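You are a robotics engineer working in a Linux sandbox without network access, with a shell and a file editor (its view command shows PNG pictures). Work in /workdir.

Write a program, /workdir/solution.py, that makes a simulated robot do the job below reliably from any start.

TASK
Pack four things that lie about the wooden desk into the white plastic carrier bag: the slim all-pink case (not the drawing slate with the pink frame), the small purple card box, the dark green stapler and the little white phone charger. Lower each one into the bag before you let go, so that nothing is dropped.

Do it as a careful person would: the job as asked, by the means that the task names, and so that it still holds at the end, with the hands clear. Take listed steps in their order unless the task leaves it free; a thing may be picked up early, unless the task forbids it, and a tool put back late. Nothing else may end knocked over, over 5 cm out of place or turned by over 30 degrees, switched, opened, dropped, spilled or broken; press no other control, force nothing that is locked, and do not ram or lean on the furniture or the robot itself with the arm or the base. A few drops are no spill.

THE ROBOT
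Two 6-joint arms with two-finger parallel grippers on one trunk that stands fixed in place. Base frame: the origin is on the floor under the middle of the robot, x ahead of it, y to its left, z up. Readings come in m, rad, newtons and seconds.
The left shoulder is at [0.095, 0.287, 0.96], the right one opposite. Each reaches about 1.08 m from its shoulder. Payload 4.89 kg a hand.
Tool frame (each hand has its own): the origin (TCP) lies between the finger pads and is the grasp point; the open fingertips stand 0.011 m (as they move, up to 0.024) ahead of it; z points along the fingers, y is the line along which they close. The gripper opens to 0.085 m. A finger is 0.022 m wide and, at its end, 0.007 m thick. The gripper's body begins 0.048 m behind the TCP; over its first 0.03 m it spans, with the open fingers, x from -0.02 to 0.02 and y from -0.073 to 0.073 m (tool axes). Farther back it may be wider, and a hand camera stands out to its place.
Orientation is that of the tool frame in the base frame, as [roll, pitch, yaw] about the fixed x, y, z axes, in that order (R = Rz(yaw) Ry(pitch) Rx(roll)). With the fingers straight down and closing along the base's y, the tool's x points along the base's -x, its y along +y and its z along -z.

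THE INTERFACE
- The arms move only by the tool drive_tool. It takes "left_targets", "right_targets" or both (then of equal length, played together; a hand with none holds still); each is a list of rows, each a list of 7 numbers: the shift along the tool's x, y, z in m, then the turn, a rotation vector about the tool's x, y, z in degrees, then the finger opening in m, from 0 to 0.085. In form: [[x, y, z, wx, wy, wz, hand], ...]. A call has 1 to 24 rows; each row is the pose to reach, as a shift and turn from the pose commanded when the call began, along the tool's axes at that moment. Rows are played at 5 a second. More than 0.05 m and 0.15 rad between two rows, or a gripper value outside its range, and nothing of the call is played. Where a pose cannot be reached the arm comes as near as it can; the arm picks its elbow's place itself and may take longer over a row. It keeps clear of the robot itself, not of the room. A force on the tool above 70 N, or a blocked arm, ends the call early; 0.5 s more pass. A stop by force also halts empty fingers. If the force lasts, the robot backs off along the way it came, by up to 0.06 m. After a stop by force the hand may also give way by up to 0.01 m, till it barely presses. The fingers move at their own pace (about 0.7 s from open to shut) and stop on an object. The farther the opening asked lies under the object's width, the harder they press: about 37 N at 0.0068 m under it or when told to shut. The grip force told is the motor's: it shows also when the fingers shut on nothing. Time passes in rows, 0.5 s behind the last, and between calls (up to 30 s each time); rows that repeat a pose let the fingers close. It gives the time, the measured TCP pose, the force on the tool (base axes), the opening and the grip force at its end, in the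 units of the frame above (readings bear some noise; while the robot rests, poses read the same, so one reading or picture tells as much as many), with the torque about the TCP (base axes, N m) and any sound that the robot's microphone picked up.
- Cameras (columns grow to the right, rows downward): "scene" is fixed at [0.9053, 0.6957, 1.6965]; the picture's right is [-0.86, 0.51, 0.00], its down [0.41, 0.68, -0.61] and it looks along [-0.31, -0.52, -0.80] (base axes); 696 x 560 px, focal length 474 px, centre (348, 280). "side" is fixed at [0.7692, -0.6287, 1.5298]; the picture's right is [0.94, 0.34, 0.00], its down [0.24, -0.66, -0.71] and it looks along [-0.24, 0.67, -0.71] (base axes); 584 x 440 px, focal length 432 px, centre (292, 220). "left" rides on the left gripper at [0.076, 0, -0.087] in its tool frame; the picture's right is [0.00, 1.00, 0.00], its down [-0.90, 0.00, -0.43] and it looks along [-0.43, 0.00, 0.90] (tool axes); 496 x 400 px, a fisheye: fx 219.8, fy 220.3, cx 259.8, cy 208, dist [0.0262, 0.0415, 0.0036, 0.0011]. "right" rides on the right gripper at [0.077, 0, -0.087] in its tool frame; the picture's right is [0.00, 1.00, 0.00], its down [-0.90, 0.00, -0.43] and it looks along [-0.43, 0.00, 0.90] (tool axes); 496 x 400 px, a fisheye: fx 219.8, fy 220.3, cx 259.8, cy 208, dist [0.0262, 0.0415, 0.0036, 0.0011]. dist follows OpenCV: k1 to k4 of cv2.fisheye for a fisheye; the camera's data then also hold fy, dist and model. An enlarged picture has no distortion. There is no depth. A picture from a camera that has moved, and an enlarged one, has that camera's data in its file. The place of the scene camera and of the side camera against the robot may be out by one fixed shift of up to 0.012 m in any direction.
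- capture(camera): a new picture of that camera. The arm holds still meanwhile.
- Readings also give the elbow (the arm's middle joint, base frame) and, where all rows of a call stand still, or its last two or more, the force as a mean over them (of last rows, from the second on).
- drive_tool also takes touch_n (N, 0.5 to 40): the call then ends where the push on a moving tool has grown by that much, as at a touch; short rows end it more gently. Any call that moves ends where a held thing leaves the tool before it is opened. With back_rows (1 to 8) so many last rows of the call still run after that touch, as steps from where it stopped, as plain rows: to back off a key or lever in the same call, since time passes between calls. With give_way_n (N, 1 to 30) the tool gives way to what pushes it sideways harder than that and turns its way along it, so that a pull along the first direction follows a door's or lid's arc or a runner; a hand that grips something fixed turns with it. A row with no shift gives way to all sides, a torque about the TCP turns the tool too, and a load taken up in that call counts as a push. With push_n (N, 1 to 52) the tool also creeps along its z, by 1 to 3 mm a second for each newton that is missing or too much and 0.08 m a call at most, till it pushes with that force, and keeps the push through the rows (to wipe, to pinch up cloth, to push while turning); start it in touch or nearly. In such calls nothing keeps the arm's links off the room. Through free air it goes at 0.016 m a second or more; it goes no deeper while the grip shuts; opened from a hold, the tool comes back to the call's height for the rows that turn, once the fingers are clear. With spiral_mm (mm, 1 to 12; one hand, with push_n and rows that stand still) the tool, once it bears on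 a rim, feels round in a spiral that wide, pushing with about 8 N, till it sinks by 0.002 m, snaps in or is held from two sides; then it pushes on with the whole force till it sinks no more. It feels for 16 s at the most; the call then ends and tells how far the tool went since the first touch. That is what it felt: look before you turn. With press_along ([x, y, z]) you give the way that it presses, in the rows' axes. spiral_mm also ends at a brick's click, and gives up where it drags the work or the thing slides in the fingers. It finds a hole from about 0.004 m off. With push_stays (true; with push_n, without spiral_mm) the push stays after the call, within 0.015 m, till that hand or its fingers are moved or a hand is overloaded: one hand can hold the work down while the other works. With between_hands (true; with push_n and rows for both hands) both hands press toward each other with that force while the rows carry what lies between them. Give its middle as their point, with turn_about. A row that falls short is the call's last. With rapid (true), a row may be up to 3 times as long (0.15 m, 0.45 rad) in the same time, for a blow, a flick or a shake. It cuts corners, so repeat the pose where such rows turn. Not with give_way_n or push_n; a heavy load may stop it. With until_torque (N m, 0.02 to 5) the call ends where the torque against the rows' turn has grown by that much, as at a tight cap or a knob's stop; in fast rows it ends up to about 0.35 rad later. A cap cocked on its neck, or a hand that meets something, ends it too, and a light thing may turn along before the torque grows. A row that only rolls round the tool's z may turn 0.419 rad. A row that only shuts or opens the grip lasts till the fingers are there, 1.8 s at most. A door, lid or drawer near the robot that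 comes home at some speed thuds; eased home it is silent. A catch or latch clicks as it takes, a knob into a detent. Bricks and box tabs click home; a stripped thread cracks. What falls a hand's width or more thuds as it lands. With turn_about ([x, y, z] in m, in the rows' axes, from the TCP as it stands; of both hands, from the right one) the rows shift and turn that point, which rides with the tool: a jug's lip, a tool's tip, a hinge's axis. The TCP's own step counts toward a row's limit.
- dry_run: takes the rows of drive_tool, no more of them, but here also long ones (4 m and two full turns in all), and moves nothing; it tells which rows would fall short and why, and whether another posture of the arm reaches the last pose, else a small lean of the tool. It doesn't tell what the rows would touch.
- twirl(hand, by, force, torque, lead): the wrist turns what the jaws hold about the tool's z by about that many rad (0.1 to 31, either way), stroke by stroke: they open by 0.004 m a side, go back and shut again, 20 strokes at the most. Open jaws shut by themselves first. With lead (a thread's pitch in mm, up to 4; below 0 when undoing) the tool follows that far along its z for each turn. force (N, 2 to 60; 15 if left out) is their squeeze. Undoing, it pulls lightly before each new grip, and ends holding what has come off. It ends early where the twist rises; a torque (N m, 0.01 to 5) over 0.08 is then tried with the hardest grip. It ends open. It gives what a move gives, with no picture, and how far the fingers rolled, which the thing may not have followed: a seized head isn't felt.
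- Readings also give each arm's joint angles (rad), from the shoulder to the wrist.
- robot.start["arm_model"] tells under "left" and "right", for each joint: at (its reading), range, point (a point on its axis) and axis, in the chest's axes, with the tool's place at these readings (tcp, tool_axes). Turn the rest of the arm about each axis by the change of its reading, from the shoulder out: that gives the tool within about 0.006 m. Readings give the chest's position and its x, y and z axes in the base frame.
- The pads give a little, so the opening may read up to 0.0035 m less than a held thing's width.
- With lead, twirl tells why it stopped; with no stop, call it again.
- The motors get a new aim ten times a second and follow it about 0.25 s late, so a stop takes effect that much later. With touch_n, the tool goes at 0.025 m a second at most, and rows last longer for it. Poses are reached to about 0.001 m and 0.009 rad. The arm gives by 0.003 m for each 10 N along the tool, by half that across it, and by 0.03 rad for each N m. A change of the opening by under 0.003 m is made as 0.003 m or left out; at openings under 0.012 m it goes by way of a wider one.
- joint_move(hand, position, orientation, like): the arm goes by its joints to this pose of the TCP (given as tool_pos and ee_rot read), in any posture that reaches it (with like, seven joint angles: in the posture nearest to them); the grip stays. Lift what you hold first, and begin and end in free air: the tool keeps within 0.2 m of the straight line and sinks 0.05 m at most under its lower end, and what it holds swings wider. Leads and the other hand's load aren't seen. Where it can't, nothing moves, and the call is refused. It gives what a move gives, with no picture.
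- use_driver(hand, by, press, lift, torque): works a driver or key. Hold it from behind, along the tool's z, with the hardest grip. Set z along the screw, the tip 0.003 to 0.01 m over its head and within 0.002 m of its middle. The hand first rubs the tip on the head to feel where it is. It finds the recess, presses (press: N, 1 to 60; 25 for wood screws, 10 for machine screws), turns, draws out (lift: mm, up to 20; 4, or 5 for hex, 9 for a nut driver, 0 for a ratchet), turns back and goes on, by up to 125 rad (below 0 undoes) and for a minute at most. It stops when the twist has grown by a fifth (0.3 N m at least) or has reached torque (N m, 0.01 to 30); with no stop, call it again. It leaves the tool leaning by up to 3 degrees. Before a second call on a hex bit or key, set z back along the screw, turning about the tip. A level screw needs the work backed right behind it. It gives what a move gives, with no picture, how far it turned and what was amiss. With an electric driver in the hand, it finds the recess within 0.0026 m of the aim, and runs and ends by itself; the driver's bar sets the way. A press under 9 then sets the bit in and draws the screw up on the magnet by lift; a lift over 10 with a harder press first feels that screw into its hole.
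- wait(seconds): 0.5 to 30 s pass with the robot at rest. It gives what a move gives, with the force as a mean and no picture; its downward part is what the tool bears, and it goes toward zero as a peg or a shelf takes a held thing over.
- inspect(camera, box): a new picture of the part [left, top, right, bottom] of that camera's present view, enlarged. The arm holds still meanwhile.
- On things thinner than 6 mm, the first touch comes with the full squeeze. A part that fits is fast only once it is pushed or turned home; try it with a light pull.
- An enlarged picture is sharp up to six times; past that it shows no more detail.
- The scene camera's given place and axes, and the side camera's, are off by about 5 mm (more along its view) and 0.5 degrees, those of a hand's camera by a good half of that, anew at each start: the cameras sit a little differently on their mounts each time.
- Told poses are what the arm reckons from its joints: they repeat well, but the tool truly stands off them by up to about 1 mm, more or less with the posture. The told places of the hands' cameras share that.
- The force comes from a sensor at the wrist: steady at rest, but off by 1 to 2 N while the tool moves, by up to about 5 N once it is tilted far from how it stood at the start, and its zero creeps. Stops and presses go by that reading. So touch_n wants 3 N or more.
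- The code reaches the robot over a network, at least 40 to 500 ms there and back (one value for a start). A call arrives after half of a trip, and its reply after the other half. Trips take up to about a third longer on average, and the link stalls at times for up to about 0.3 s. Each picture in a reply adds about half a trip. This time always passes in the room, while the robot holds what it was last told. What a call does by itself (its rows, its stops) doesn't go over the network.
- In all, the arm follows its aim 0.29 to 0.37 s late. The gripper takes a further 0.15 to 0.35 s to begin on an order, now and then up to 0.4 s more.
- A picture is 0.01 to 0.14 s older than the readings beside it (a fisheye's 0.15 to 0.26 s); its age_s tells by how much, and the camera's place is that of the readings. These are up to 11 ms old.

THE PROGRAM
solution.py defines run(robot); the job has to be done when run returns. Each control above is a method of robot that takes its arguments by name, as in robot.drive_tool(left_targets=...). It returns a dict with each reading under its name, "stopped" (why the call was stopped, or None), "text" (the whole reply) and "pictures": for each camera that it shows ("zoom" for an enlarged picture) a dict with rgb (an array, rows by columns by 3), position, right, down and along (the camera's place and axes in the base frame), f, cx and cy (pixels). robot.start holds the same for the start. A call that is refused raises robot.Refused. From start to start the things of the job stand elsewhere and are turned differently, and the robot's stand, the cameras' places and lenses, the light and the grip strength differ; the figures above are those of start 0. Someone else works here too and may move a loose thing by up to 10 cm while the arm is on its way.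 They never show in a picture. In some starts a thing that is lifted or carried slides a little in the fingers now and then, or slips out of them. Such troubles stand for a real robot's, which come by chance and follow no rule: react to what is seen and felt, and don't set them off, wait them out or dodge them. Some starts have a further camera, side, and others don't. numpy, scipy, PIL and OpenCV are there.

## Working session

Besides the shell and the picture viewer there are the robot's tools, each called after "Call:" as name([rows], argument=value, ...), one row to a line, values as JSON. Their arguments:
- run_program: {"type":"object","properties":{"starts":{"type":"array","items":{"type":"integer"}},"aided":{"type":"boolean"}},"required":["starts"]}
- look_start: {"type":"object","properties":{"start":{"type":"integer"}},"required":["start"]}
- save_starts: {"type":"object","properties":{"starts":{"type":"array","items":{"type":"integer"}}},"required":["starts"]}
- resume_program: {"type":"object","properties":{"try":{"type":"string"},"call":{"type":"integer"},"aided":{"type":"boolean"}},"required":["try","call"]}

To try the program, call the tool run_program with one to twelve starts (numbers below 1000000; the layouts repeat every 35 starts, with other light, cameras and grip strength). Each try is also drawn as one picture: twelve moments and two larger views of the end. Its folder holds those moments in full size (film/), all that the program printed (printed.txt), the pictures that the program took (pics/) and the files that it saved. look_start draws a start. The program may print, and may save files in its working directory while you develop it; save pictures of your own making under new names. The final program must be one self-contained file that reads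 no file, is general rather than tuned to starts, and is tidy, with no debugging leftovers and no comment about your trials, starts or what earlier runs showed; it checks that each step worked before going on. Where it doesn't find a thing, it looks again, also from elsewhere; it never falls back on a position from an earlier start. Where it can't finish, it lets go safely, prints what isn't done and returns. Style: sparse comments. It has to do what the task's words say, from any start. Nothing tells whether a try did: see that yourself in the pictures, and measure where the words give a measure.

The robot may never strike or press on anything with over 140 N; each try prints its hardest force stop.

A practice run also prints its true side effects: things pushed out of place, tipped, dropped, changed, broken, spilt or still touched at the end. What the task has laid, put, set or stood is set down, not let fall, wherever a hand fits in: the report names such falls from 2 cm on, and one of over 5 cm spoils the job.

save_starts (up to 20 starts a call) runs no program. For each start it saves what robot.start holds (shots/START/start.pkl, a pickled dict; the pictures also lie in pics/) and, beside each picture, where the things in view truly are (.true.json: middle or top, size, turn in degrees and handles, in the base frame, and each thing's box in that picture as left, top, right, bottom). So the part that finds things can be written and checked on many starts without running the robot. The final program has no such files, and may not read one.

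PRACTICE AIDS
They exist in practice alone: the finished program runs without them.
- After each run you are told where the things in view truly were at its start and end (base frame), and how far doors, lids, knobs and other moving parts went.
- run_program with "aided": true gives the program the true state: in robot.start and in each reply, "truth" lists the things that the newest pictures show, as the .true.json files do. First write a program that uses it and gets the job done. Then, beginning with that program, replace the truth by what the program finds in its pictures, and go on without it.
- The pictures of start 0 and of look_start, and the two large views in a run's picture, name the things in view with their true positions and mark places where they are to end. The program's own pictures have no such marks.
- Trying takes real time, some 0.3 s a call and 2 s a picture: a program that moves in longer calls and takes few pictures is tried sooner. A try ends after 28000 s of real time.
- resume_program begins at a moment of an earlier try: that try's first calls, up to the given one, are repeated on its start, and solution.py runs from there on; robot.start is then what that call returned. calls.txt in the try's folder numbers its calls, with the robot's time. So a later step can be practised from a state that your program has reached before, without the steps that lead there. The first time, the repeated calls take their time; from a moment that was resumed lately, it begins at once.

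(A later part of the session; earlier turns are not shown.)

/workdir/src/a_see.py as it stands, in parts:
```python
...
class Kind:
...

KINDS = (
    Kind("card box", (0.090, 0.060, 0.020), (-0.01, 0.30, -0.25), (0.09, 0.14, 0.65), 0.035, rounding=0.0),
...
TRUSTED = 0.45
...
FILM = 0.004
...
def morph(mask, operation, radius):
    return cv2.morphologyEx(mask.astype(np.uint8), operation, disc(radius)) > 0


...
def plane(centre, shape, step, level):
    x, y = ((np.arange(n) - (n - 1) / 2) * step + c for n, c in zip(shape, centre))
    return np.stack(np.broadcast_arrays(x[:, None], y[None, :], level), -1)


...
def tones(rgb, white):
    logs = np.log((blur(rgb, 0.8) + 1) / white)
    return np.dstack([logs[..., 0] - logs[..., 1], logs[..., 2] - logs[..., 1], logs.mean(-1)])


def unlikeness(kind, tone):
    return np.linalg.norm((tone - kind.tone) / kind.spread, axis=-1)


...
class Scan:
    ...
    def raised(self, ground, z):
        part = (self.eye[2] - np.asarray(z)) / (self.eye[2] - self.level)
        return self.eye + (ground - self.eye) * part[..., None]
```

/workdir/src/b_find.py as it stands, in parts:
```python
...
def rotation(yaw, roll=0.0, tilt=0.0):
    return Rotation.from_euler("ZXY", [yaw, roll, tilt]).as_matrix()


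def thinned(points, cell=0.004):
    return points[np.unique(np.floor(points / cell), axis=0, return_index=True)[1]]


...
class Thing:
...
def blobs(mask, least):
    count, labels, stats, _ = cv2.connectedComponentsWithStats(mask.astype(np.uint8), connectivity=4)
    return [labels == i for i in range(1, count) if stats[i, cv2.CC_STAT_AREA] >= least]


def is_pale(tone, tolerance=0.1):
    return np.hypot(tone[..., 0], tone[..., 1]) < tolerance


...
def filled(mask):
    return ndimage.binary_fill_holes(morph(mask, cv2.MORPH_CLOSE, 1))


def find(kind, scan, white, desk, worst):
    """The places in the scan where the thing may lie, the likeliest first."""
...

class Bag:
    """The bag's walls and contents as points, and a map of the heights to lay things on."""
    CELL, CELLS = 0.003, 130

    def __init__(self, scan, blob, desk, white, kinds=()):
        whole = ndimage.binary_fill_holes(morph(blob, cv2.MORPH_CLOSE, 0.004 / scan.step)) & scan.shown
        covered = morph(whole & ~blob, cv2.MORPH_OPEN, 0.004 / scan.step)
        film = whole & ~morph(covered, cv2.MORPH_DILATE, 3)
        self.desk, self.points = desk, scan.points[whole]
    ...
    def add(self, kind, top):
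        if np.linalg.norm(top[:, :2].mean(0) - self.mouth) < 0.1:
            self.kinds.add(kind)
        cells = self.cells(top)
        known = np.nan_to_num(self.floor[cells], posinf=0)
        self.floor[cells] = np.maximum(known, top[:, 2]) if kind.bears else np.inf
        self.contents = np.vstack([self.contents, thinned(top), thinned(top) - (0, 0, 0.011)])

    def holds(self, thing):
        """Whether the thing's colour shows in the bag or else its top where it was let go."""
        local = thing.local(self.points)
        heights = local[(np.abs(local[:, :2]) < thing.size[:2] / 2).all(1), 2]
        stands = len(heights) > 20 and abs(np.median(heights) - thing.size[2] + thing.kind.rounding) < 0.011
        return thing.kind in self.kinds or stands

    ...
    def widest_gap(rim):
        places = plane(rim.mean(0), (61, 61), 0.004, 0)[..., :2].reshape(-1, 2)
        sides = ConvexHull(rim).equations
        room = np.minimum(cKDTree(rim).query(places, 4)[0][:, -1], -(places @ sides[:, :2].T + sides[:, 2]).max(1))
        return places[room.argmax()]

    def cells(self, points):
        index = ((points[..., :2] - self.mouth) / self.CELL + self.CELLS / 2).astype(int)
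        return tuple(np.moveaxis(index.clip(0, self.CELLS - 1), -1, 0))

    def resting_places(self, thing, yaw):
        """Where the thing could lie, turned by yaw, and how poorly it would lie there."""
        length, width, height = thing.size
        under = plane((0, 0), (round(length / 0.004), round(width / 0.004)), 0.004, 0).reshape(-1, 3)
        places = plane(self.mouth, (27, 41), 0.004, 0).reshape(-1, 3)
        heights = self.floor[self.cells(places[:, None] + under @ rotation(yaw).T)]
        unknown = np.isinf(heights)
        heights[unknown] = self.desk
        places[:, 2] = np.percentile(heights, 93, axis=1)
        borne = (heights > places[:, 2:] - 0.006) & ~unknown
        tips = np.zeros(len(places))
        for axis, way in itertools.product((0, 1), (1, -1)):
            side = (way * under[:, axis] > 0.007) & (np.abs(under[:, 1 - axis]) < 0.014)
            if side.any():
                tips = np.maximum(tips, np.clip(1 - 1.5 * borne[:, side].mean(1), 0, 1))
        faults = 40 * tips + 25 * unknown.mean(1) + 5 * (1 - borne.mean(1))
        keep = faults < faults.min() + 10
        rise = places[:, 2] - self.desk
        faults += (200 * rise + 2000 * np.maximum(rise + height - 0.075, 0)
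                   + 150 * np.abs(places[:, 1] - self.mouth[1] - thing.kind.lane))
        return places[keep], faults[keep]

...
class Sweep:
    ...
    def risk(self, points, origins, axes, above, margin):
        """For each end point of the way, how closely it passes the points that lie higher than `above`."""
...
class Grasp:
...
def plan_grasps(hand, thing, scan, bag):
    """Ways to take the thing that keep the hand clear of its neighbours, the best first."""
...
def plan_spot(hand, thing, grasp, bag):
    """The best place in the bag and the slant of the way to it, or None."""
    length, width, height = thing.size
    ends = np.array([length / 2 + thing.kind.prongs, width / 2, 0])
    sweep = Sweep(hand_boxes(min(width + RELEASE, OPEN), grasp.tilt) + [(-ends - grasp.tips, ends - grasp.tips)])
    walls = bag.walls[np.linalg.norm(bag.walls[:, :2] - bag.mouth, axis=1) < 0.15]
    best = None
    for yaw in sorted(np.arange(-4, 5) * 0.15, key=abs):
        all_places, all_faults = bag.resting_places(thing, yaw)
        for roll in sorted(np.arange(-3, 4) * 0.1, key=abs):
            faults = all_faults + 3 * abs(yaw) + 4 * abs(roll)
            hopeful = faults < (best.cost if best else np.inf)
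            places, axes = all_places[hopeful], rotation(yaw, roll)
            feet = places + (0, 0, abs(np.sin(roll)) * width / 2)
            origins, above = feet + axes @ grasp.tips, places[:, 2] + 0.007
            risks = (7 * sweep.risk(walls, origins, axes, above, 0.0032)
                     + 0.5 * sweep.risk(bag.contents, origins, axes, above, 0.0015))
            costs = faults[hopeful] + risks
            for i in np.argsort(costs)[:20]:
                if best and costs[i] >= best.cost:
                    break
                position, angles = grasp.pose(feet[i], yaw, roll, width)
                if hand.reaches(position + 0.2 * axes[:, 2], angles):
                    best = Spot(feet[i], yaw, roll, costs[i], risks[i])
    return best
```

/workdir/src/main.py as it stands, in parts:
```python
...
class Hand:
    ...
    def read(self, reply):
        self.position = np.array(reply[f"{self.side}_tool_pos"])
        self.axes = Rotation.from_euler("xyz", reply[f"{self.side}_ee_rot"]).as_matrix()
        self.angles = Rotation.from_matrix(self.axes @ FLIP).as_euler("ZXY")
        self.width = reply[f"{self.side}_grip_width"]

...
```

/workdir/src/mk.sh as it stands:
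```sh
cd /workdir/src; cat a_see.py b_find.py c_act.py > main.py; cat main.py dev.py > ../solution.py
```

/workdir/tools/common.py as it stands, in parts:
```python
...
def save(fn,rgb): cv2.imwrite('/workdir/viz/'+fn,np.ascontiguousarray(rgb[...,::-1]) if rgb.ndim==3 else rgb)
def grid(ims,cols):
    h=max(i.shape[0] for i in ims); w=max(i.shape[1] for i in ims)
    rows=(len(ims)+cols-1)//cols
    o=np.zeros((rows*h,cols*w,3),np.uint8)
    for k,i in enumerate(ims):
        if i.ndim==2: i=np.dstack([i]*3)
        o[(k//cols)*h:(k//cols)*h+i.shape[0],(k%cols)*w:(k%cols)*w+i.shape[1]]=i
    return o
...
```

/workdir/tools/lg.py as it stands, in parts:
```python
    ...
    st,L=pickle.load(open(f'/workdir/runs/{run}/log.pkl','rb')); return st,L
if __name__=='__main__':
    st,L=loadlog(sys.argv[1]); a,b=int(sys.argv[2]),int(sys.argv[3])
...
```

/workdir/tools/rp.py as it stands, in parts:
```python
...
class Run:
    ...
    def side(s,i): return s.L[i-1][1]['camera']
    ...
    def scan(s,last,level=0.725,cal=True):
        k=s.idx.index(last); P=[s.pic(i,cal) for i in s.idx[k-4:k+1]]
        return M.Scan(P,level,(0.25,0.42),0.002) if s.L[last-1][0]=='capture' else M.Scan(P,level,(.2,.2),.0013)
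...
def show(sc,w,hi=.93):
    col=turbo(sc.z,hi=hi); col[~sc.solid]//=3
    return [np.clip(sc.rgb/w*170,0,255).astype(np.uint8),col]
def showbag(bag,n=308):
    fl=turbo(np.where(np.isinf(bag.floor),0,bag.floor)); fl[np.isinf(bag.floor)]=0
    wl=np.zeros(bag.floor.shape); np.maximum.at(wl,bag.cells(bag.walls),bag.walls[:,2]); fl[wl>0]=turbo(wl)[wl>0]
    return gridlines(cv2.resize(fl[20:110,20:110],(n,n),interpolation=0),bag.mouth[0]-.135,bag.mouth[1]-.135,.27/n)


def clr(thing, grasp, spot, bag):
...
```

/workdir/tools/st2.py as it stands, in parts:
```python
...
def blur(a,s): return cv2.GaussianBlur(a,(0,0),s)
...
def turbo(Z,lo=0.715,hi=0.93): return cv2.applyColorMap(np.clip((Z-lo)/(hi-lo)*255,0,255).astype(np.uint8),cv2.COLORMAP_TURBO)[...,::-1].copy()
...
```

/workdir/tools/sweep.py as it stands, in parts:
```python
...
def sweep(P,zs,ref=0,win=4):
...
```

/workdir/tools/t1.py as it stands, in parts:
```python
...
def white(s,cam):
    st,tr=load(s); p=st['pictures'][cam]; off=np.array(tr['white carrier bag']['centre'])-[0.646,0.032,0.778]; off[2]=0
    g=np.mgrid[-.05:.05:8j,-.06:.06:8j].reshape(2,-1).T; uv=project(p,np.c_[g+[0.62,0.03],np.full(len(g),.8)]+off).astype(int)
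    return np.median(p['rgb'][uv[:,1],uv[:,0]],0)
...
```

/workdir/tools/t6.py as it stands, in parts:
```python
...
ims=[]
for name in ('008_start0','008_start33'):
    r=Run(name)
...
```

View /workdir/viz/a.png

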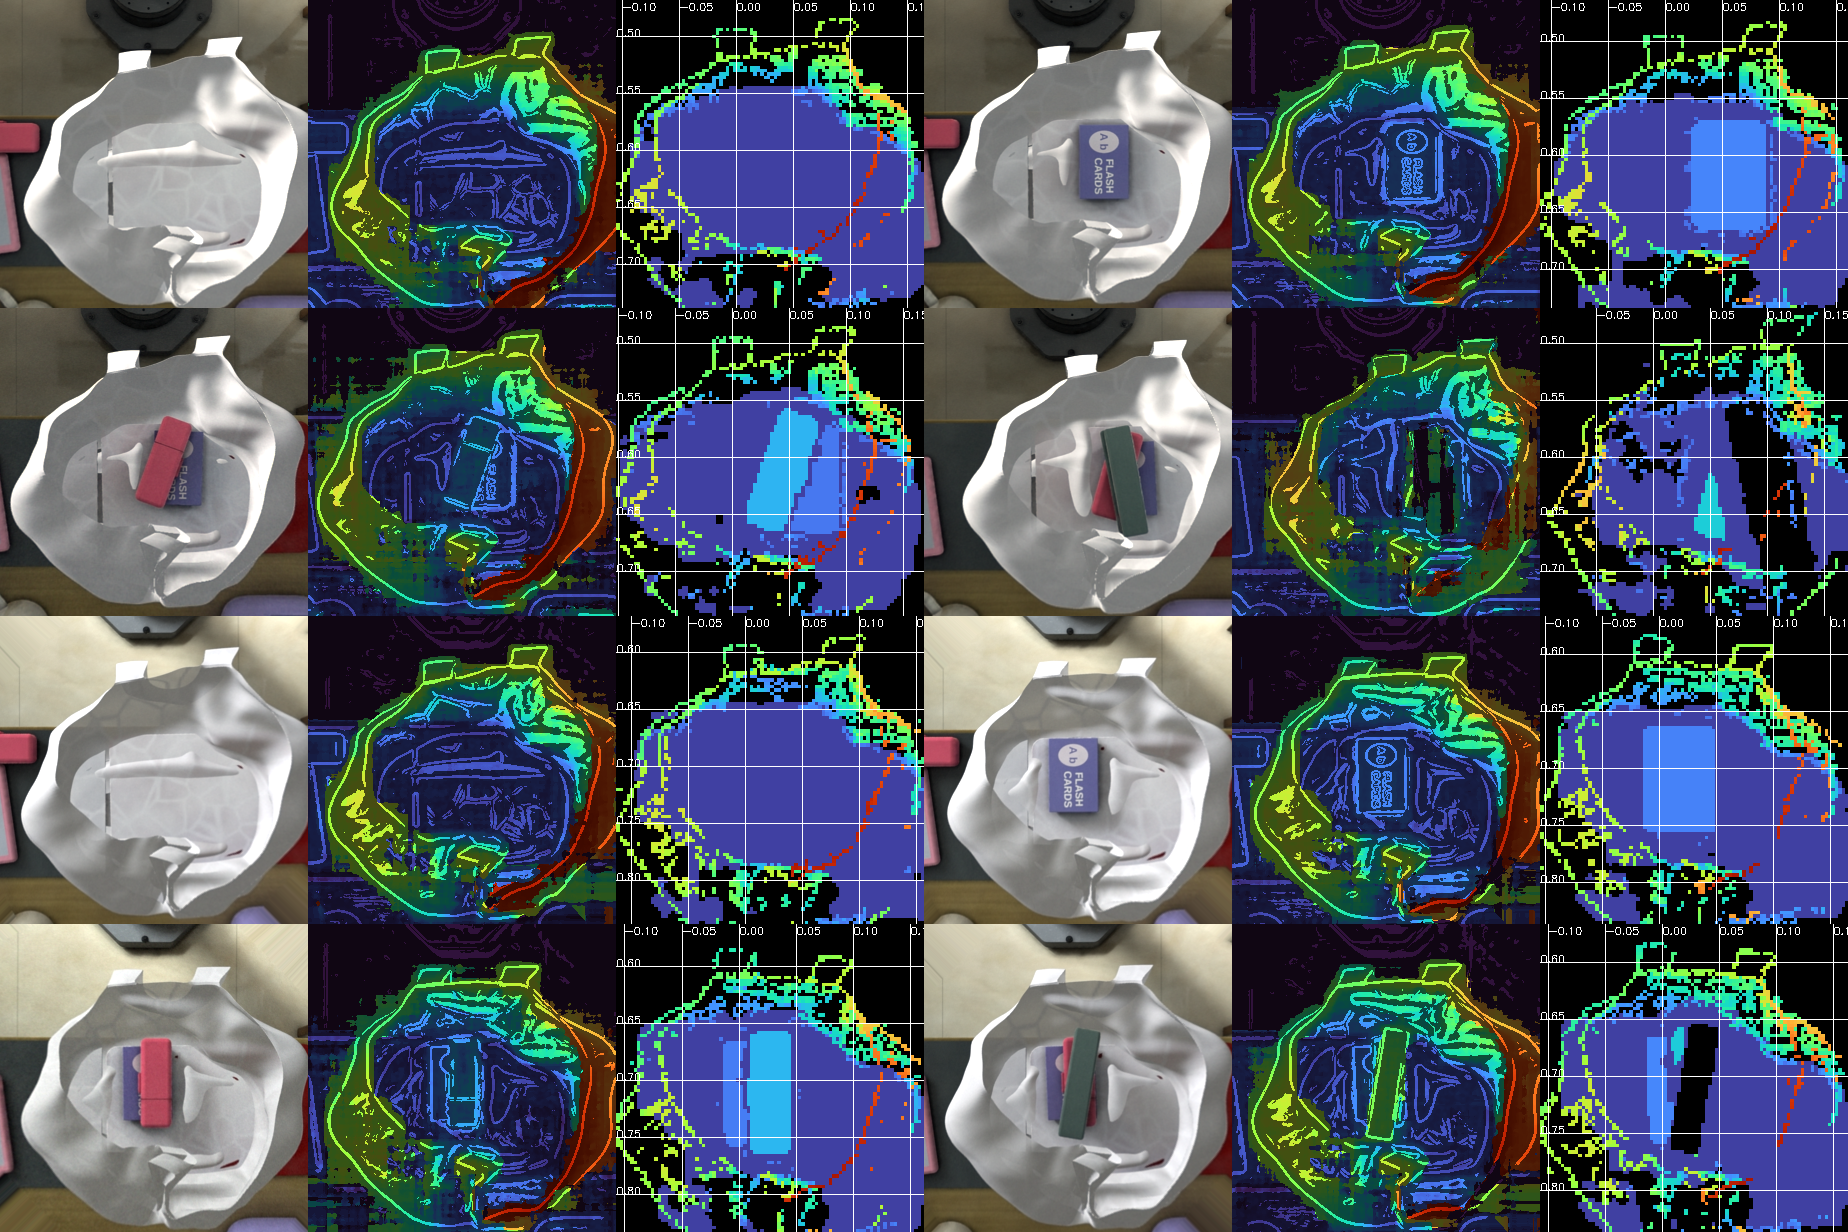

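```bash
cd /workdir/src; python - <<'E'
s=open('b_find.py').read()
s=s.replace('''        return places[room.argmax()]
''','''        return np.average(places, axis=0, weights=np.maximum(room - room.max() + 0.015, 0))
''')
s=s.replace("+ 150 * np.abs(places[:, 1] - self.mouth[1] - thing.kind.lane))","+ LANE * np.abs(places[:, 1] - self.mouth[1] - thing.kind.lane))")
s=s.replace("class Bag:","LANE = 150\n\n\nclass Bag:")
open('b_find.py','w').write(s)
E
sh mk.sh; cd ../tools; cat > t9.py <<'E'
from rp import *
import copy, dataclasses
M.LANE=1500
K={k.name[:2]:k for k in M.KINDS}
B=[]
for name in ('008_start0','008_start33'):
    r=Run(name); B.append((r,r.bag(r.bags[0])[1])); print(B[-1][1].mouth,[np.round(r.bag(i)[1].mouth,3) for i in r.bags[1:]])
def seq(title,steps):
    print(title)
    for r,bag0 in B:
        bag=copy.deepcopy(bag0); out=[]
        for key,lane,tips,tilt in steps:
            k=dataclasses.replace(K[key],lane=lane)
            th=M.Thing(k,np.zeros(3),0,np.array(k.size)); g=M.Grasp(0,tilt,0,np.array(tips),0)
            sp=M.plan_spot(r.hands['left' if key in('ca','st') else 'right'],th,g,bag); c=clr(th,g,sp,bag); w=c['wall']
            out.append(f"{key} x{(sp.foot[0]-bag.mouth[0])*1000:.0f} y{(sp.foot[1]-bag.mouth[1])*1000:.0f} z{(sp.foot[2]-.729)*1000:.0f} {sp.yaw:.2f}/{sp.roll:.1f} r{sp.risk:.0f} h{min(v for n,v in w.items() if n!='obj')} o{w['obj']} c{min(c.get('cont',{0:99}).values())}")
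            z=sp.foot[2]-abs(np.sin(sp.roll))*k.size[1]/2+k.size[2]
            bag.add(k,M.plane((0,0),(round(k.size[0]/.0013),round(k.size[1]/.0013)),.0013,0).reshape(-1,3)@M.rotation(sp.yaw).T+[*sp.foot[:2],z])
        print('    ',' | '.join(out))
c0=[0,0,.003]; st=[0,0,.02]; pp=[.028,0,.003]; pm=[-.028,0,.003]
if __name__=='__main__':
  for a in (.032,.04,.048):
    seq(f'E {a}',[('ca',a,c0,0),('pi',a,pp,0),('st',a-.056,st,0),('ch',a,c0,0)])
    seq(f'E2 {a}',[('ca',a,c0,0),('st',a-.056,st,0),('pi',a,pp,0),('ch',a,c0,0)])
    seq(f'A {a}',[('ca',a,c0,0),('pi',a-.072,pm,.1),('ch',a-.072,c0,0),('st',a-.012,st,0)])
  for a in (-.024,-.016):
    seq(f'E3 {a}',[('ca',a,c0,0),('st',a+.06,st,0),('pi',a,pp,0),('ch',a,c0,0)])
    seq(f'A3 {a}',[('ca',a,c0,0),('pi',a+.072,pp,0),('ch',a+.072,c0,0),('st',a+.012,st,0)])
E
python t9.py
```

```text
[0.60157599 0.02656618] [array([0.6  , 0.027]), array([0.602, 0.027]), array([0.601, 0.038]), array([0.611, 0.058])]
[0.70260728 0.02355138] [array([0.697, 0.026]), array([0.698, 0.027]), array([0.698, 0.025]), array([ 0.684, -0.007])]
E 0.032
     ca x24 y32 z9 -0.30/0.3 r7 h12 o13 c99 | pi x20 y28 z26 -0.60/0.3 r12 h13 o9 c99 | st x0 y-24 z1 -0.30/-0.1 r11 h11 o12 c0 | ch x12 y32 z45 0.00/0.3 r0 h20 o23 c99
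     ca x24 y32 z6 -0.30/0.2 r8 h12 o11 c99 | pi x20 y32 z26 -0.45/0.3 r15 h10 o7 c99 | st x4 y-24 z1 -0.30/-0.1 r10 h9 o13 c1 | ch x8 y32 z45 0.00/0.3 r0 h20 o25 c99
E2 0.032
     ca x24 y32 z9 -0.30/0.3 r7 h12 o13 c99 | st x0 y-24 z1 -0.30/-0.1 r7 h11 o12 c3 | pi x16 y32 z26 -0.30/0.3 r22 h8 o7 c0 | ch x8 y32 z45 0.00/0.3 r0 h20 o22 c99
     ca x24 y32 z6 -0.30/0.2 r8 h12 o11 c99 | st x4 y-24 z1 -0.30/-0.1 r9 h9 o13 c2 | pi x16 y32 z26 -0.30/0.3 r20 h5 o8 c0 | ch x8 y32 z45 0.00/0.3 r0 h20 o25 c99
A 0.032
     ca x24 y32 z9 -0.30/0.3 r7 h12 o13 c99 | pi x16 y-40 z6 0.15/-0.3 r27 h10 o4 c2 | ch x0 y-40 z25 0.15/-0.3 r3 h13 o19 c99 | st x16 y20 z24 -0.45/0.3 r6 h21 o10 c2
     ca x24 y32 z6 -0.30/0.2 r8 h12 o11 c99 | pi x12 y-40 z6 0.00/-0.3 r17 h9 o11 c7 | ch x0 y-40 z25 0.15/-0.3 r4 h11 o18 c99 | st x16 y20 z23 -0.45/0.2 r5 h23 o11 c5
E 0.04
     ca x28 y40 z9 -0.30/0.3 r8 h14 o12 c99 | pi x24 y36 z26 -0.60/0.3 r24 h11 o7 c99 | st x4 y-16 z0 -0.60/0.0 r9 h15 o10 c2 | ch x12 y40 z45 0.00/0.3 r3 h12 o16 c99
     ca x28 y40 z9 -0.30/0.3 r8 h12 o11 c99 | pi x24 y40 z26 -0.60/0.3 r25 h7 o7 c99 | st x4 y-16 z1 -0.15/-0.1 r7 h15 o9 c1 | ch x12 y40 z45 0.00/0.3 r2 h13 o17 c99
E2 0.04
     ca x28 y40 z9 -0.30/0.3 r8 h14 o12 c99 | st x4 y-16 z1 -0.15/-0.1 r5 h13 o13 c3 | pi x16 y40 z26 0.00/0.3 r41 h3 o9 c3 | ch x8 y40 z45 0.15/0.3 r2 h13 o19 c99
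     ca x28 y40 z9 -0.30/0.3 r8 h12 o11 c99 | st x4 y-16 z1 -0.15/-0.1 r6 h15 o9 c3 | pi x16 y40 z26 -0.15/0.3 r31 h6 o5 c0 | ch x8 y40 z45 0.00/0.3 r2 h14 o17 c99
A 0.04
     ca x28 y40 z9 -0.30/0.3 r8 h14 o12 c99 | pi x16 y-32 z4 0.15/-0.2 r19 h9 o9 c3 | ch x0 y-32 z25 0.30/-0.3 r2 h15 o22 c99 | st x16 y28 z24 -0.30/0.3 r11 h21 o8 c2
     ca x28 y40 z9 -0.30/0.3 r8 h12 o11 c99 | pi x16 y-32 z6 0.15/-0.3 r11 h11 o11 c0 | ch x0 y-32 z25 0.30/-0.3 r1 h16 o19 c99 | st x16 y28 z23 -0.15/0.2 r9 h17 o10 c2
E 0.048
     ca x28 y48 z9 -0.30/0.3 r12 h12 o11 c99 | pi x24 y36 z26 -0.60/0.3 r24 h11 o7 c99 | st x8 y-8 z1 -0.60/0.1 r14 h13 o9 c0 | ch x8 y44 z45 0.15/0.3 r5 h9 o15 c99
     ca x28 y48 z9 -0.30/0.3 r11 h13 o11 c99 | pi x24 y40 z26 -0.60/0.3 r25 h7 o7 c99 | st x4 y-8 z0 -0.30/0.0 r13 h13 o8 c0 | ch x4 y48 z45 0.15/0.3 r10 h7 o13 c99
E2 0.048
     ca x28 y48 z9 -0.30/0.3 r12 h12 o11 c99 | st x8 y-8 z0 -0.15/0.0 r6 h13 o10 c3 | pi x16 y40 z26 0.00/0.3 r49 h3 o9 c0 | ch x8 y44 z45 0.15/0.3 r5 h9 o15 c99
     ca x28 y48 z9 -0.30/0.3 r11 h13 o11 c99 | st x8 y-8 z0 -0.15/0.0 r5 h15 o12 c3 | pi x12 y40 z26 0.00/0.3 r42 h4 o4 c0 | ch x4 y44 z45 0.15/0.3 r4 h11 o17 c99
A 0.048
     ca x28 y48 z9 -0.30/0.3 r12 h12 o11 c99 | pi x16 y-24 z4 0.15/-0.2 r9 h14 o11 c3 | ch x0 y-24 z23 0.15/-0.2 r1 h15 o21 c99 | st x16 y36 z24 -0.15/0.3 r18 h22 o5 c2
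     ca x28 y48 z9 -0.30/0.3 r11 h13 o11 c99 | pi x12 y-24 z4 0.15/-0.2 r6 h12 o15 c1 | ch x0 y-24 z23 0.15/-0.2 r1 h14 o20 c99 | st x16 y36 z24 -0.15/0.3 r12 h21 o6 c3
E3 -0.024
     ca x4 y-24 z3 -0.45/-0.1 r9 h10 o10 c99 | st x20 y36 z3 -0.15/0.2 r37 h11 o5 c2 | pi x0 y-24 z24 0.45/-0.2 r32 h10 o7 c0 | ch x-4 y-24 z42 0.00/-0.1 r1 h14 o32 c99
     ca x4 y-24 z6 0.15/-0.2 r7 h9 o14 c99 | st x8 y36 z3 0.30/0.2 r21 h11 o6 c0 | pi x-8 y-24 z24 -0.30/-0.2 r28 h6 o9 c0 | ch x-8 y-24 z43 0.00/-0.2 r0 h20 o31 c99
A3 -0.024
     ca x4 y-24 z3 -0.45/-0.1 r9 h10 o10 c99 | pi x28 y40 z6 -0.45/0.3 r58 h7 o5 c0 | ch x12 y48 z25 0.15/0.3 r5 h9 o14 c99 | st x4 y-12 z20 -0.30/0.0 r3 h15 o12 c9
     ca x4 y-24 z6 0.15/-0.2 r7 h9 o14 c99 | pi x28 y44 z6 -0.45/0.3 r74 h6 o4 c0 | ch x20 y48 z25 -0.30/0.3 r4 h13 o15 c99 | st x4 y-12 z20 -0.15/0.0 r3 h13 o14 c13
E3 -0.016
     ca x8 y-16 z3 0.00/-0.1 r7 h11 o8 c99 | st x16 y40 z3 0.15/0.2 r42 h7 o3 c0 | pi x-4 y-16 z22 -0.15/-0.1 r22 h4 o10 c6 | ch x-8 y-16 z42 0.00/-0.1 r0 h23 o30 c99
     ca x4 y-16 z3 0.15/-0.1 r6 h10 o15 c99 | st x8 y44 z4 0.30/0.3 r37 h9 o5 c0 | pi x-4 y-16 z22 -0.30/-0.1 r20 h8 o11 c0 | ch x-8 y-16 z42 0.00/-0.1 r0 h20 o25 c99
A3 -0.016
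     ca x8 y-16 z3 0.00/-0.1 r7 h11 o8 c99 | pi x0 y0 z20 -0.15/0.0 r17 h5 o8 c99 | ch x24 y56 z5 -0.15/0.3 r61 h7 o12 c0 | st x4 y-4 z40 0.00/0.0 r1 h21 o20 c99
     ca x4 y-16 z3 0.15/-0.1 r6 h10 o15 c99 | pi x28 y44 z6 -0.45/0.3 r82 h6 o4 c0 | ch x20 y48 z25 -0.30/0.3 r4 h13 o15 c99 | st x4 y-4 z20 0.00/0.0 r2 h17 o12 c5
```

```bash
cd /workdir/src; python - <<'E'
s=open('a_see.py').read()
a=s.index('KINDS = ('); b=s.index('FLIP =')
s=s[:a]+'''# In the order of packing: two side by side on the bag's floor, then one on each of them.
KINDS = (
    Kind("card box", (0.090, 0.060, 0.020), (-0.01, 0.30, -0.25), (0.09, 0.14, 0.65), 0.046, rounding=0.0),
    Kind("pink case", (0.105, 0.039, 0.020), (0.87, 0.21, -0.45), (0.22, 0.14, 0.75), -0.027),
    Kind("charger", (0.040, 0.034, 0.022), (-0.01, -0.03, 0.10), (0.07, 0.09, 0.55), -0.027, prongs=0.016),
    Kind("stapler", (0.114, 0.030, 0.040), (-0.22, -0.06, -0.65), (0.08, 0.08, 0.55), 0.033, bears=False),
)

'''+s[b:]
open('a_see.py','w').write(s)
s=open('b_find.py').read()
s=s.replace("LANE = 150\n\n\n","")
a=s.index('class Bag:'); b=s.index('    def holds(self')
s=s[:a]+'''class Bag:
    """The bag's walls and contents as points, and a map of the heights to lay things on."""
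    CELL, CELLS = 0.003, 130

    def __init__(self, scan, blob, desk, white, kinds=()):
        whole = ndimage.binary_fill_holes(morph(blob, cv2.MORPH_CLOSE, 0.004 / scan.step)) & scan.shown
        covered = morph(whole & ~blob, cv2.MORPH_OPEN, 0.004 / scan.step)
        film = whole & ~morph(covered, cv2.MORPH_DILATE, 3)
        self.desk, self.points = desk, scan.points[whole]
        self.walls = thinned(scan.points[film & scan.solid & (scan.z > desk + 0.018)])
        self.top = np.percentile(self.walls[:, 2], 99.5)
        self.rim = self.walls[self.walls[:, 2] > desk + 0.4 * (self.top - desk)]
        self.mouth = self.widest_gap(self.rim[:, :2])

        self.heights = np.full((self.CELLS, self.CELLS), desk + FILM)
        self.firm = np.zeros(self.heights.shape, bool)
        ground = whole & (morph(covered, cv2.MORPH_DILATE, 9) | (scan.z < desk + 0.018))
        self.firm[self.cells(scan.raised(scan.ground[ground], desk))] = True
        self.firm = ndimage.median_filter(self.firm, 3)

        self.contents, self.kinds = np.zeros((0, 3)), set()
        tone = tones(scan.rgb, white)
        for kind in (kind for kind in kinds if not is_pale(np.array(kind.tone))):
            mask = filled(unlikeness(kind, tone) < 1.4) & covered
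            for part in blobs(morph(mask, cv2.MORPH_OPEN, 2), 0.0002 / scan.step ** 2):
                levels = scan.z[part & (scan.trust > TRUSTED)]
                if len(levels) > 20:
                    self.add(kind, scan.raised(scan.ground[part], np.percentile(levels, 35)) + (0, 0, kind.rounding))
        others = scan.points[whole & ~film & scan.solid]
        others = others[others[:, 2] > ndimage.maximum_filter(self.heights, 5)[self.cells(others)] + 0.008]
        self.contents = np.vstack([self.contents, thinned(others) + (0, 0, 0.004)])

    def add(self, kind, top):
        if np.linalg.norm(top[:, :2].mean(0) - self.mouth) < 0.1:
            self.kinds.add(kind)
        self.contents = np.vstack([self.contents, thinned(top), thinned(top) - (0, 0, 0.011)])
        top = top[top[:, 2] > self.heights[self.cells(top)]]
        self.heights[self.cells(top)], self.firm[self.cells(top)] = top[:, 2], kind.bears

'''+s[b:]
s=s.replace('''        heights = self.floor[self.cells(places[:, None] + under @ rotation(yaw).T)]
        unknown = np.isinf(heights)
        heights[unknown] = self.desk
        places[:, 2] = np.percentile(heights, 93, axis=1)
        borne = (heights > places[:, 2:] - 0.006) & ~unknown
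''','''        cells = self.cells(places[:, None] + under @ rotation(yaw).T)
        heights, firm = self.heights[cells], self.firm[cells]
        places[:, 2] = np.percentile(heights, 93, axis=1)
        borne = (heights > places[:, 2:] - 0.006) & firm
''')
s=s.replace("faults = 40 * tips + 25 * unknown.mean(1) + 5 * (1 - borne.mean(1))","faults = 40 * tips + 25 * (1 - firm.mean(1)) + 15 * (1 - borne.mean(1))")
s=s.replace("keep = faults < faults.min() + 10\n        rise","keep = faults < faults.min() + 15\n        rise")
s=s.replace("+ LANE * np.abs(places[:, 1] - self.mouth[1] - thing.kind.lane))","+ np.minimum(800 * np.abs(places[:, 1] - self.mouth[1] - thing.kind.lane), 20))")
s=s.replace('''    walls = bag.walls[np.linalg.norm(bag.walls[:, :2] - bag.mouth, axis=1) < 0.15]
''','''    walls = np.vstack([bag.walls, bag.rim])  # the rim counts twice
    walls = walls[np.linalg.norm(walls[:, :2] - bag.mouth, axis=1) < 0.14]
''')
s=s.replace('''            risks = (7 * sweep.risk(walls, origins, axes, above, 0.0032)
                     + 0.5 * sweep.risk(bag.contents, origins, axes, above, 0.0015))''','''            risks = (4 * sweep.risk(walls, origins, axes, above, 0.0032)
                     + sweep.risk(bag.contents, origins, axes, above, 0.0015))''')
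s=s.replace("places = plane(self.mouth, (27, 41), 0.004, 0).reshape(-1, 3)","places = plane(self.mouth, (33, 53), 0.003, 0).reshape(-1, 3)")
s=s.replace("for roll in sorted(np.arange(-3, 4) * 0.1, key=abs):","for roll in sorted(np.arange(-5, 6) * 0.07, key=abs):")
open('b_find.py','w').write(s)
s=open('../tools/rp.py').read()
s=s.replace("fl=turbo(np.where(np.isinf(bag.floor),0,bag.floor)); fl[np.isinf(bag.floor)]=0","fl=turbo(bag.heights); fl[~bag.firm]//=3")
s=s.replace("wl=np.zeros(bag.floor.shape);","wl=np.zeros(bag.heights.shape); o=bag.contents[bag.contents[:,2]>bag.heights[bag.cells(bag.contents)]+.005]; fl[bag.cells(o)]=255;")
open('../tools/rp.py','w').write(s)
E
sh mk.sh; cd ../tools; cat > t8.py <<'E'
from rp import *
import copy
def line(k,th,g,sp,bag):
    c=clr(th,g,sp,bag)
    return f"{k.name[:5]} x{(sp.foot[0]-bag.mouth[0])*1000:.0f} y{(sp.foot[1]-bag.mouth[1])*1000:.0f} z{(sp.foot[2]-.729)*1000:.0f} {sp.yaw:.2f}/{sp.roll:.2f} cost {sp.cost:.0f} r{sp.risk:.0f} wall {list(c['wall'].values())} c{min(c.get('cont',{0:99}).values())}"
for name in sys.argv[1:]:
    r=Run(name); sc,bag0=r.bag(r.bags[0]); print(name,bag0.mouth,bag0.kinds)
    sc=r.scan(99); th=M.find(M.KINDS[1],sc,r.white['right'],.725,3)[0]
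    G=M.plan_grasps(r.hands['right'],th,sc,bag0); seen=set()
    for g in G:
        if (g.yaw,g.tips[0]) not in seen and len(seen)<8: seen.add((g.yaw,g.tips[0])); print('   ',f'{g.yaw:.2f} tilt {g.tilt:.1f} open {g.opening:.3f} {g.tips} {g.cost:.1f}')
    for off,tilt in ((0.028,0),(-0.028,.1),(-.028,0),(0,0)):
        bag=copy.deepcopy(bag0); print('  off',off,tilt)
        for k,h,tips,tilt in zip(M.KINDS,('left','right','right','left'),([0,0,.003],[off,0,.003],[0,0,.003],[0,0,.018]),(0,tilt,0,0)):
            th=M.Thing(k,np.zeros(3),0,np.array(k.size)); g=M.Grasp(0,tilt,0,np.array(tips),0); t=time.time()
            sp=M.plan_spot(r.hands[h],th,g,bag)
            print('     ',line(k,th,g,sp,bag),f't{time.time()-t:.1f}')
            z=sp.foot[2]-abs(np.sin(sp.roll))*k.size[1]/2+k.size[2]
            bag.add(k,M.plane((0,0),(round(k.size[0]/.0013),round(k.size[1]/.0013)),.0013,0).reshape(-1,3)@M.rotation(sp.yaw).T+[*sp.foot[:2],z])
E
python t8.py 008_start0 008_start33
```

```text
008_start0 [0.60157599 0.02656618] set()
    1.57 tilt 0.0 open 0.055 [0.028 0.    0.003] 3.1
    -1.57 tilt 0.1 open 0.055 [-0.028       0.          0.00409817] 5.3
    1.57 tilt 0.0 open 0.055 [0.021 0.    0.011] 9.3
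    -1.57 tilt 0.1 open 0.055 [-0.021       0.          0.00409817] 9.9
    1.57 tilt 0.0 open 0.055 [0.014 0.    0.011] 11.0
    -1.57 tilt 0.0 open 0.055 [-0.014  0.     0.011] 11.7
    1.57 tilt 0.0 open 0.055 [0.007 0.    0.011] 15.3
    -1.57 tilt 0.0 open 0.055 [-0.007  0.     0.011] 15.8
  off 0.028 0
      card  x30 y45 z10 -0.30/0.35 cost 10 r6 wall [18, 24, 36, 16, 14, 11] c38 t1.0
      pink  x-9 y-21 z3 -0.30/-0.14 cost 38 r30 wall [6, 6, 23, 11, 17, 7] c5 t2.8
      charg x-3 y-27 z24 0.15/-0.21 cost 8 r1 wall [17, 18, 40, 31, 29, 18] c53 t0.2
      stapl x18 y33 z24 -0.15/0.28 cost 23 r10 wall [21, 22, 35, 35, 41, 8] c5 t0.5
  off -0.028 0.1
      card  x30 y45 z10 -0.30/0.35 cost 10 r6 wall [18, 24, 36, 16, 14, 11] c38 t0.9
      pink  x15 y-27 z4 0.15/-0.21 cost 12 r10 wall [16, 13, 34, 26, 16, 9] c1 t0.7
      charg x-3 y-27 z24 0.15/-0.21 cost 7 r1 wall [17, 18, 40, 31, 29, 18] c53 t0.2
      stapl x18 y33 z24 -0.15/0.28 cost 23 r10 wall [21, 22, 35, 35, 41, 8] c5 t0.5
  off -0.028 0
      card  x30 y45 z10 -0.30/0.35 cost 10 r6 wall [18, 24, 36, 16, 14, 11] c38 t1.0
      pink  x15 y-27 z4 0.15/-0.21 cost 13 r11 wall [15, 15, 38, 40, 11, 9] c1 t0.8
      charg x-3 y-27 z24 0.15/-0.21 cost 7 r1 wall [17, 18, 40, 31, 29, 18] c53 t0.2
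      stapl x18 y33 z24 -0.15/0.28 cost 23 r10 wall [21, 22, 35, 35, 41, 8] c5 t0.4
  off 0 0
      card  x30 y45 z10 -0.30/0.35 cost 10 r6 wall [18, 24, 36, 16, 14, 11] c38 t1.0
      pink  x3 y-27 z3 -0.30/-0.14 cost 12 r10 wall [14, 10, 30, 22, 10, 12] c7 t0.8
      charg x0 y-27 z24 0.15/-0.21 cost 8 r1 wall [16, 17, 39, 28, 29, 20] c50 t0.2
      stapl x18 y33 z24 -0.15/0.28 cost 23 r10 wall [21, 22, 35, 35, 41, 8] c4 t0.5
008_start33 [0.70260728 0.02355138] set()
    1.57 tilt 0.0 open 0.049 [0.028 0.    0.003] 14.9
    1.57 tilt -0.2 open 0.055 [-0.028       0.          0.01318536] 18.5
    -1.57 tilt 0.2 open 0.055 [0.028      0.         0.01318536] 18.5
    1.57 tilt 0.0 open 0.055 [0.014 0.    0.011] 18.7
    -1.57 tilt 0.1 open 0.049 [-0.028       0.          0.00809817] 19.6
    1.57 tilt -0.2 open 0.049 [0.021      0.         0.01318536] 20.0
    -1.57 tilt 0.2 open 0.049 [-0.021       0.          0.01318536] 20.1
    -1.57 tilt 0.2 open 0.055 [-0.014       0.          0.01318536] 20.4
  off 0.028 0
      card  x30 y45 z10 -0.30/0.35 cost 10 r6 wall [23, 24, 32, 16, 12, 11] c24 t1.3
      pink  x-6 y-21 z3 -0.30/-0.14 cost 29 r22 wall [8, 8, 13, 11, 16, 7] c4 t2.9
      charg x-3 y-27 z24 0.15/-0.21 cost 8 r1 wall [22, 14, 39, 35, 26, 17] c45 t0.2
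      stapl x18 y33 z24 -0.30/0.28 cost 19 r7 wall [24, 27, 36, 37, 34, 8] c5 t0.4
  off -0.028 0.1
      card  x30 y45 z10 -0.30/0.35 cost 10 r6 wall [23, 24, 32, 16, 12, 11] c24 t1.3
      pink  x9 y-27 z4 0.00/-0.21 cost 9 r8 wall [14, 14, 33, 31, 12, 10] c9 t0.6
      charg x-3 y-27 z24 0.15/-0.21 cost 7 r1 wall [22, 14, 39, 35, 26, 17] c45 t0.3
      stapl x18 y33 z24 -0.30/0.28 cost 19 r7 wall [24, 27, 36, 37, 34, 8] c5 t0.4
  off -0.028 0
      card  x30 y45 z10 -0.30/0.35 cost 10 r6 wall [23, 24, 32, 16, 12, 11] c24 t1.4
      pink  x15 y-27 z4 0.15/-0.21 cost 13 r11 wall [18, 9, 36, 45, 10, 11] c2 t1.0
      charg x-3 y-27 z24 0.15/-0.21 cost 7 r1 wall [22, 14, 39, 35, 26, 17] c45 t0.3
      stapl x18 y33 z24 -0.30/0.28 cost 19 r7 wall [24, 27, 36, 37, 34, 8] c5 t0.4
  off 0 0
      card  x30 y45 z10 -0.30/0.35 cost 10 r6 wall [23, 24, 32, 16, 12, 11] c24 t1.4
      pink  x6 y-27 z4 0.15/-0.21 cost 14 r12 wall [14, 9, 32, 26, 9, 9] c4 t1.0
      charg x-3 y-27 z24 0.15/-0.21 cost 7 r1 wall [22, 14, 39, 35, 26, 17] c45 t0.2
      stapl x18 y33 z24 -0.30/0.28 cost 19 r7 wall [24, 27, 36, 37, 34, 8] c5 t0.4
```

```bash
cd /workdir/tools; cat > t10.py <<'E'
from rp import *
ims=[]
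for name,last in (('008_start33',99),('008_start0',179),('008_start0',59),('008_start33',180)):
    r=Run(name); sc=r.scan(last); w=r.white[r.side(last)]
    grey=M.blur(np.sqrt(sc.rgb.mean(2)+4),.7); slope=np.hypot(*np.gradient(grey))
    print(np.percentile(slope[sc.shown],[25,50,75]))
    a,b=show(sc,w,.82)
    tr=np.zeros_like(a); tr[sc.solid]=turbo(sc.trust,lo=.4,hi=1)[sc.solid] 
    sl=np.zeros_like(a); sl[sc.solid]=turbo(slope/np.median(slope[sc.shown]),lo=0,hi=10)[sc.solid]
    ims+=[cv2.resize(x[50:260,50:260],None,fx=2,fy=2,interpolation=0) for x in (a,b,tr,sl)]
save('a.png',grid(ims,4))
E
grep -n "def turbo" -A4 st2.py; python t10.py
```

```text
46:def turbo(Z,lo=0.715,hi=0.93): return cv2.applyColorMap(np.clip((Z-lo)/(hi-lo)*255,0,255).astype(np.uint8),cv2.COLORMAP_TURBO)[...,::-1].copy()
47-def topmap(X,ok,x0,x1,y0,y1,res=0.002):
48-    M=np.zeros((int((x1-x0)/res),int((y1-y0)/res)))
49-    q=X[ok]; i=((q[:,0]-x0)/res).astype(int); j=((q[:,1]-y0)/res).astype(int); m=(i>=0)&(j>=0)&(i<M.shape[0])&(j<M.shape[1])
50-    np.maximum.at(M,(i[m],j[m]),q[m,2]); return M
[0.03205347 0.05667682 0.1242248 ]
[0.03050863 0.05347328 0.12041942]
[0.02756925 0.0503418  0.1294618 ]
[0.02945598 0.05213987 0.13121403]
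```

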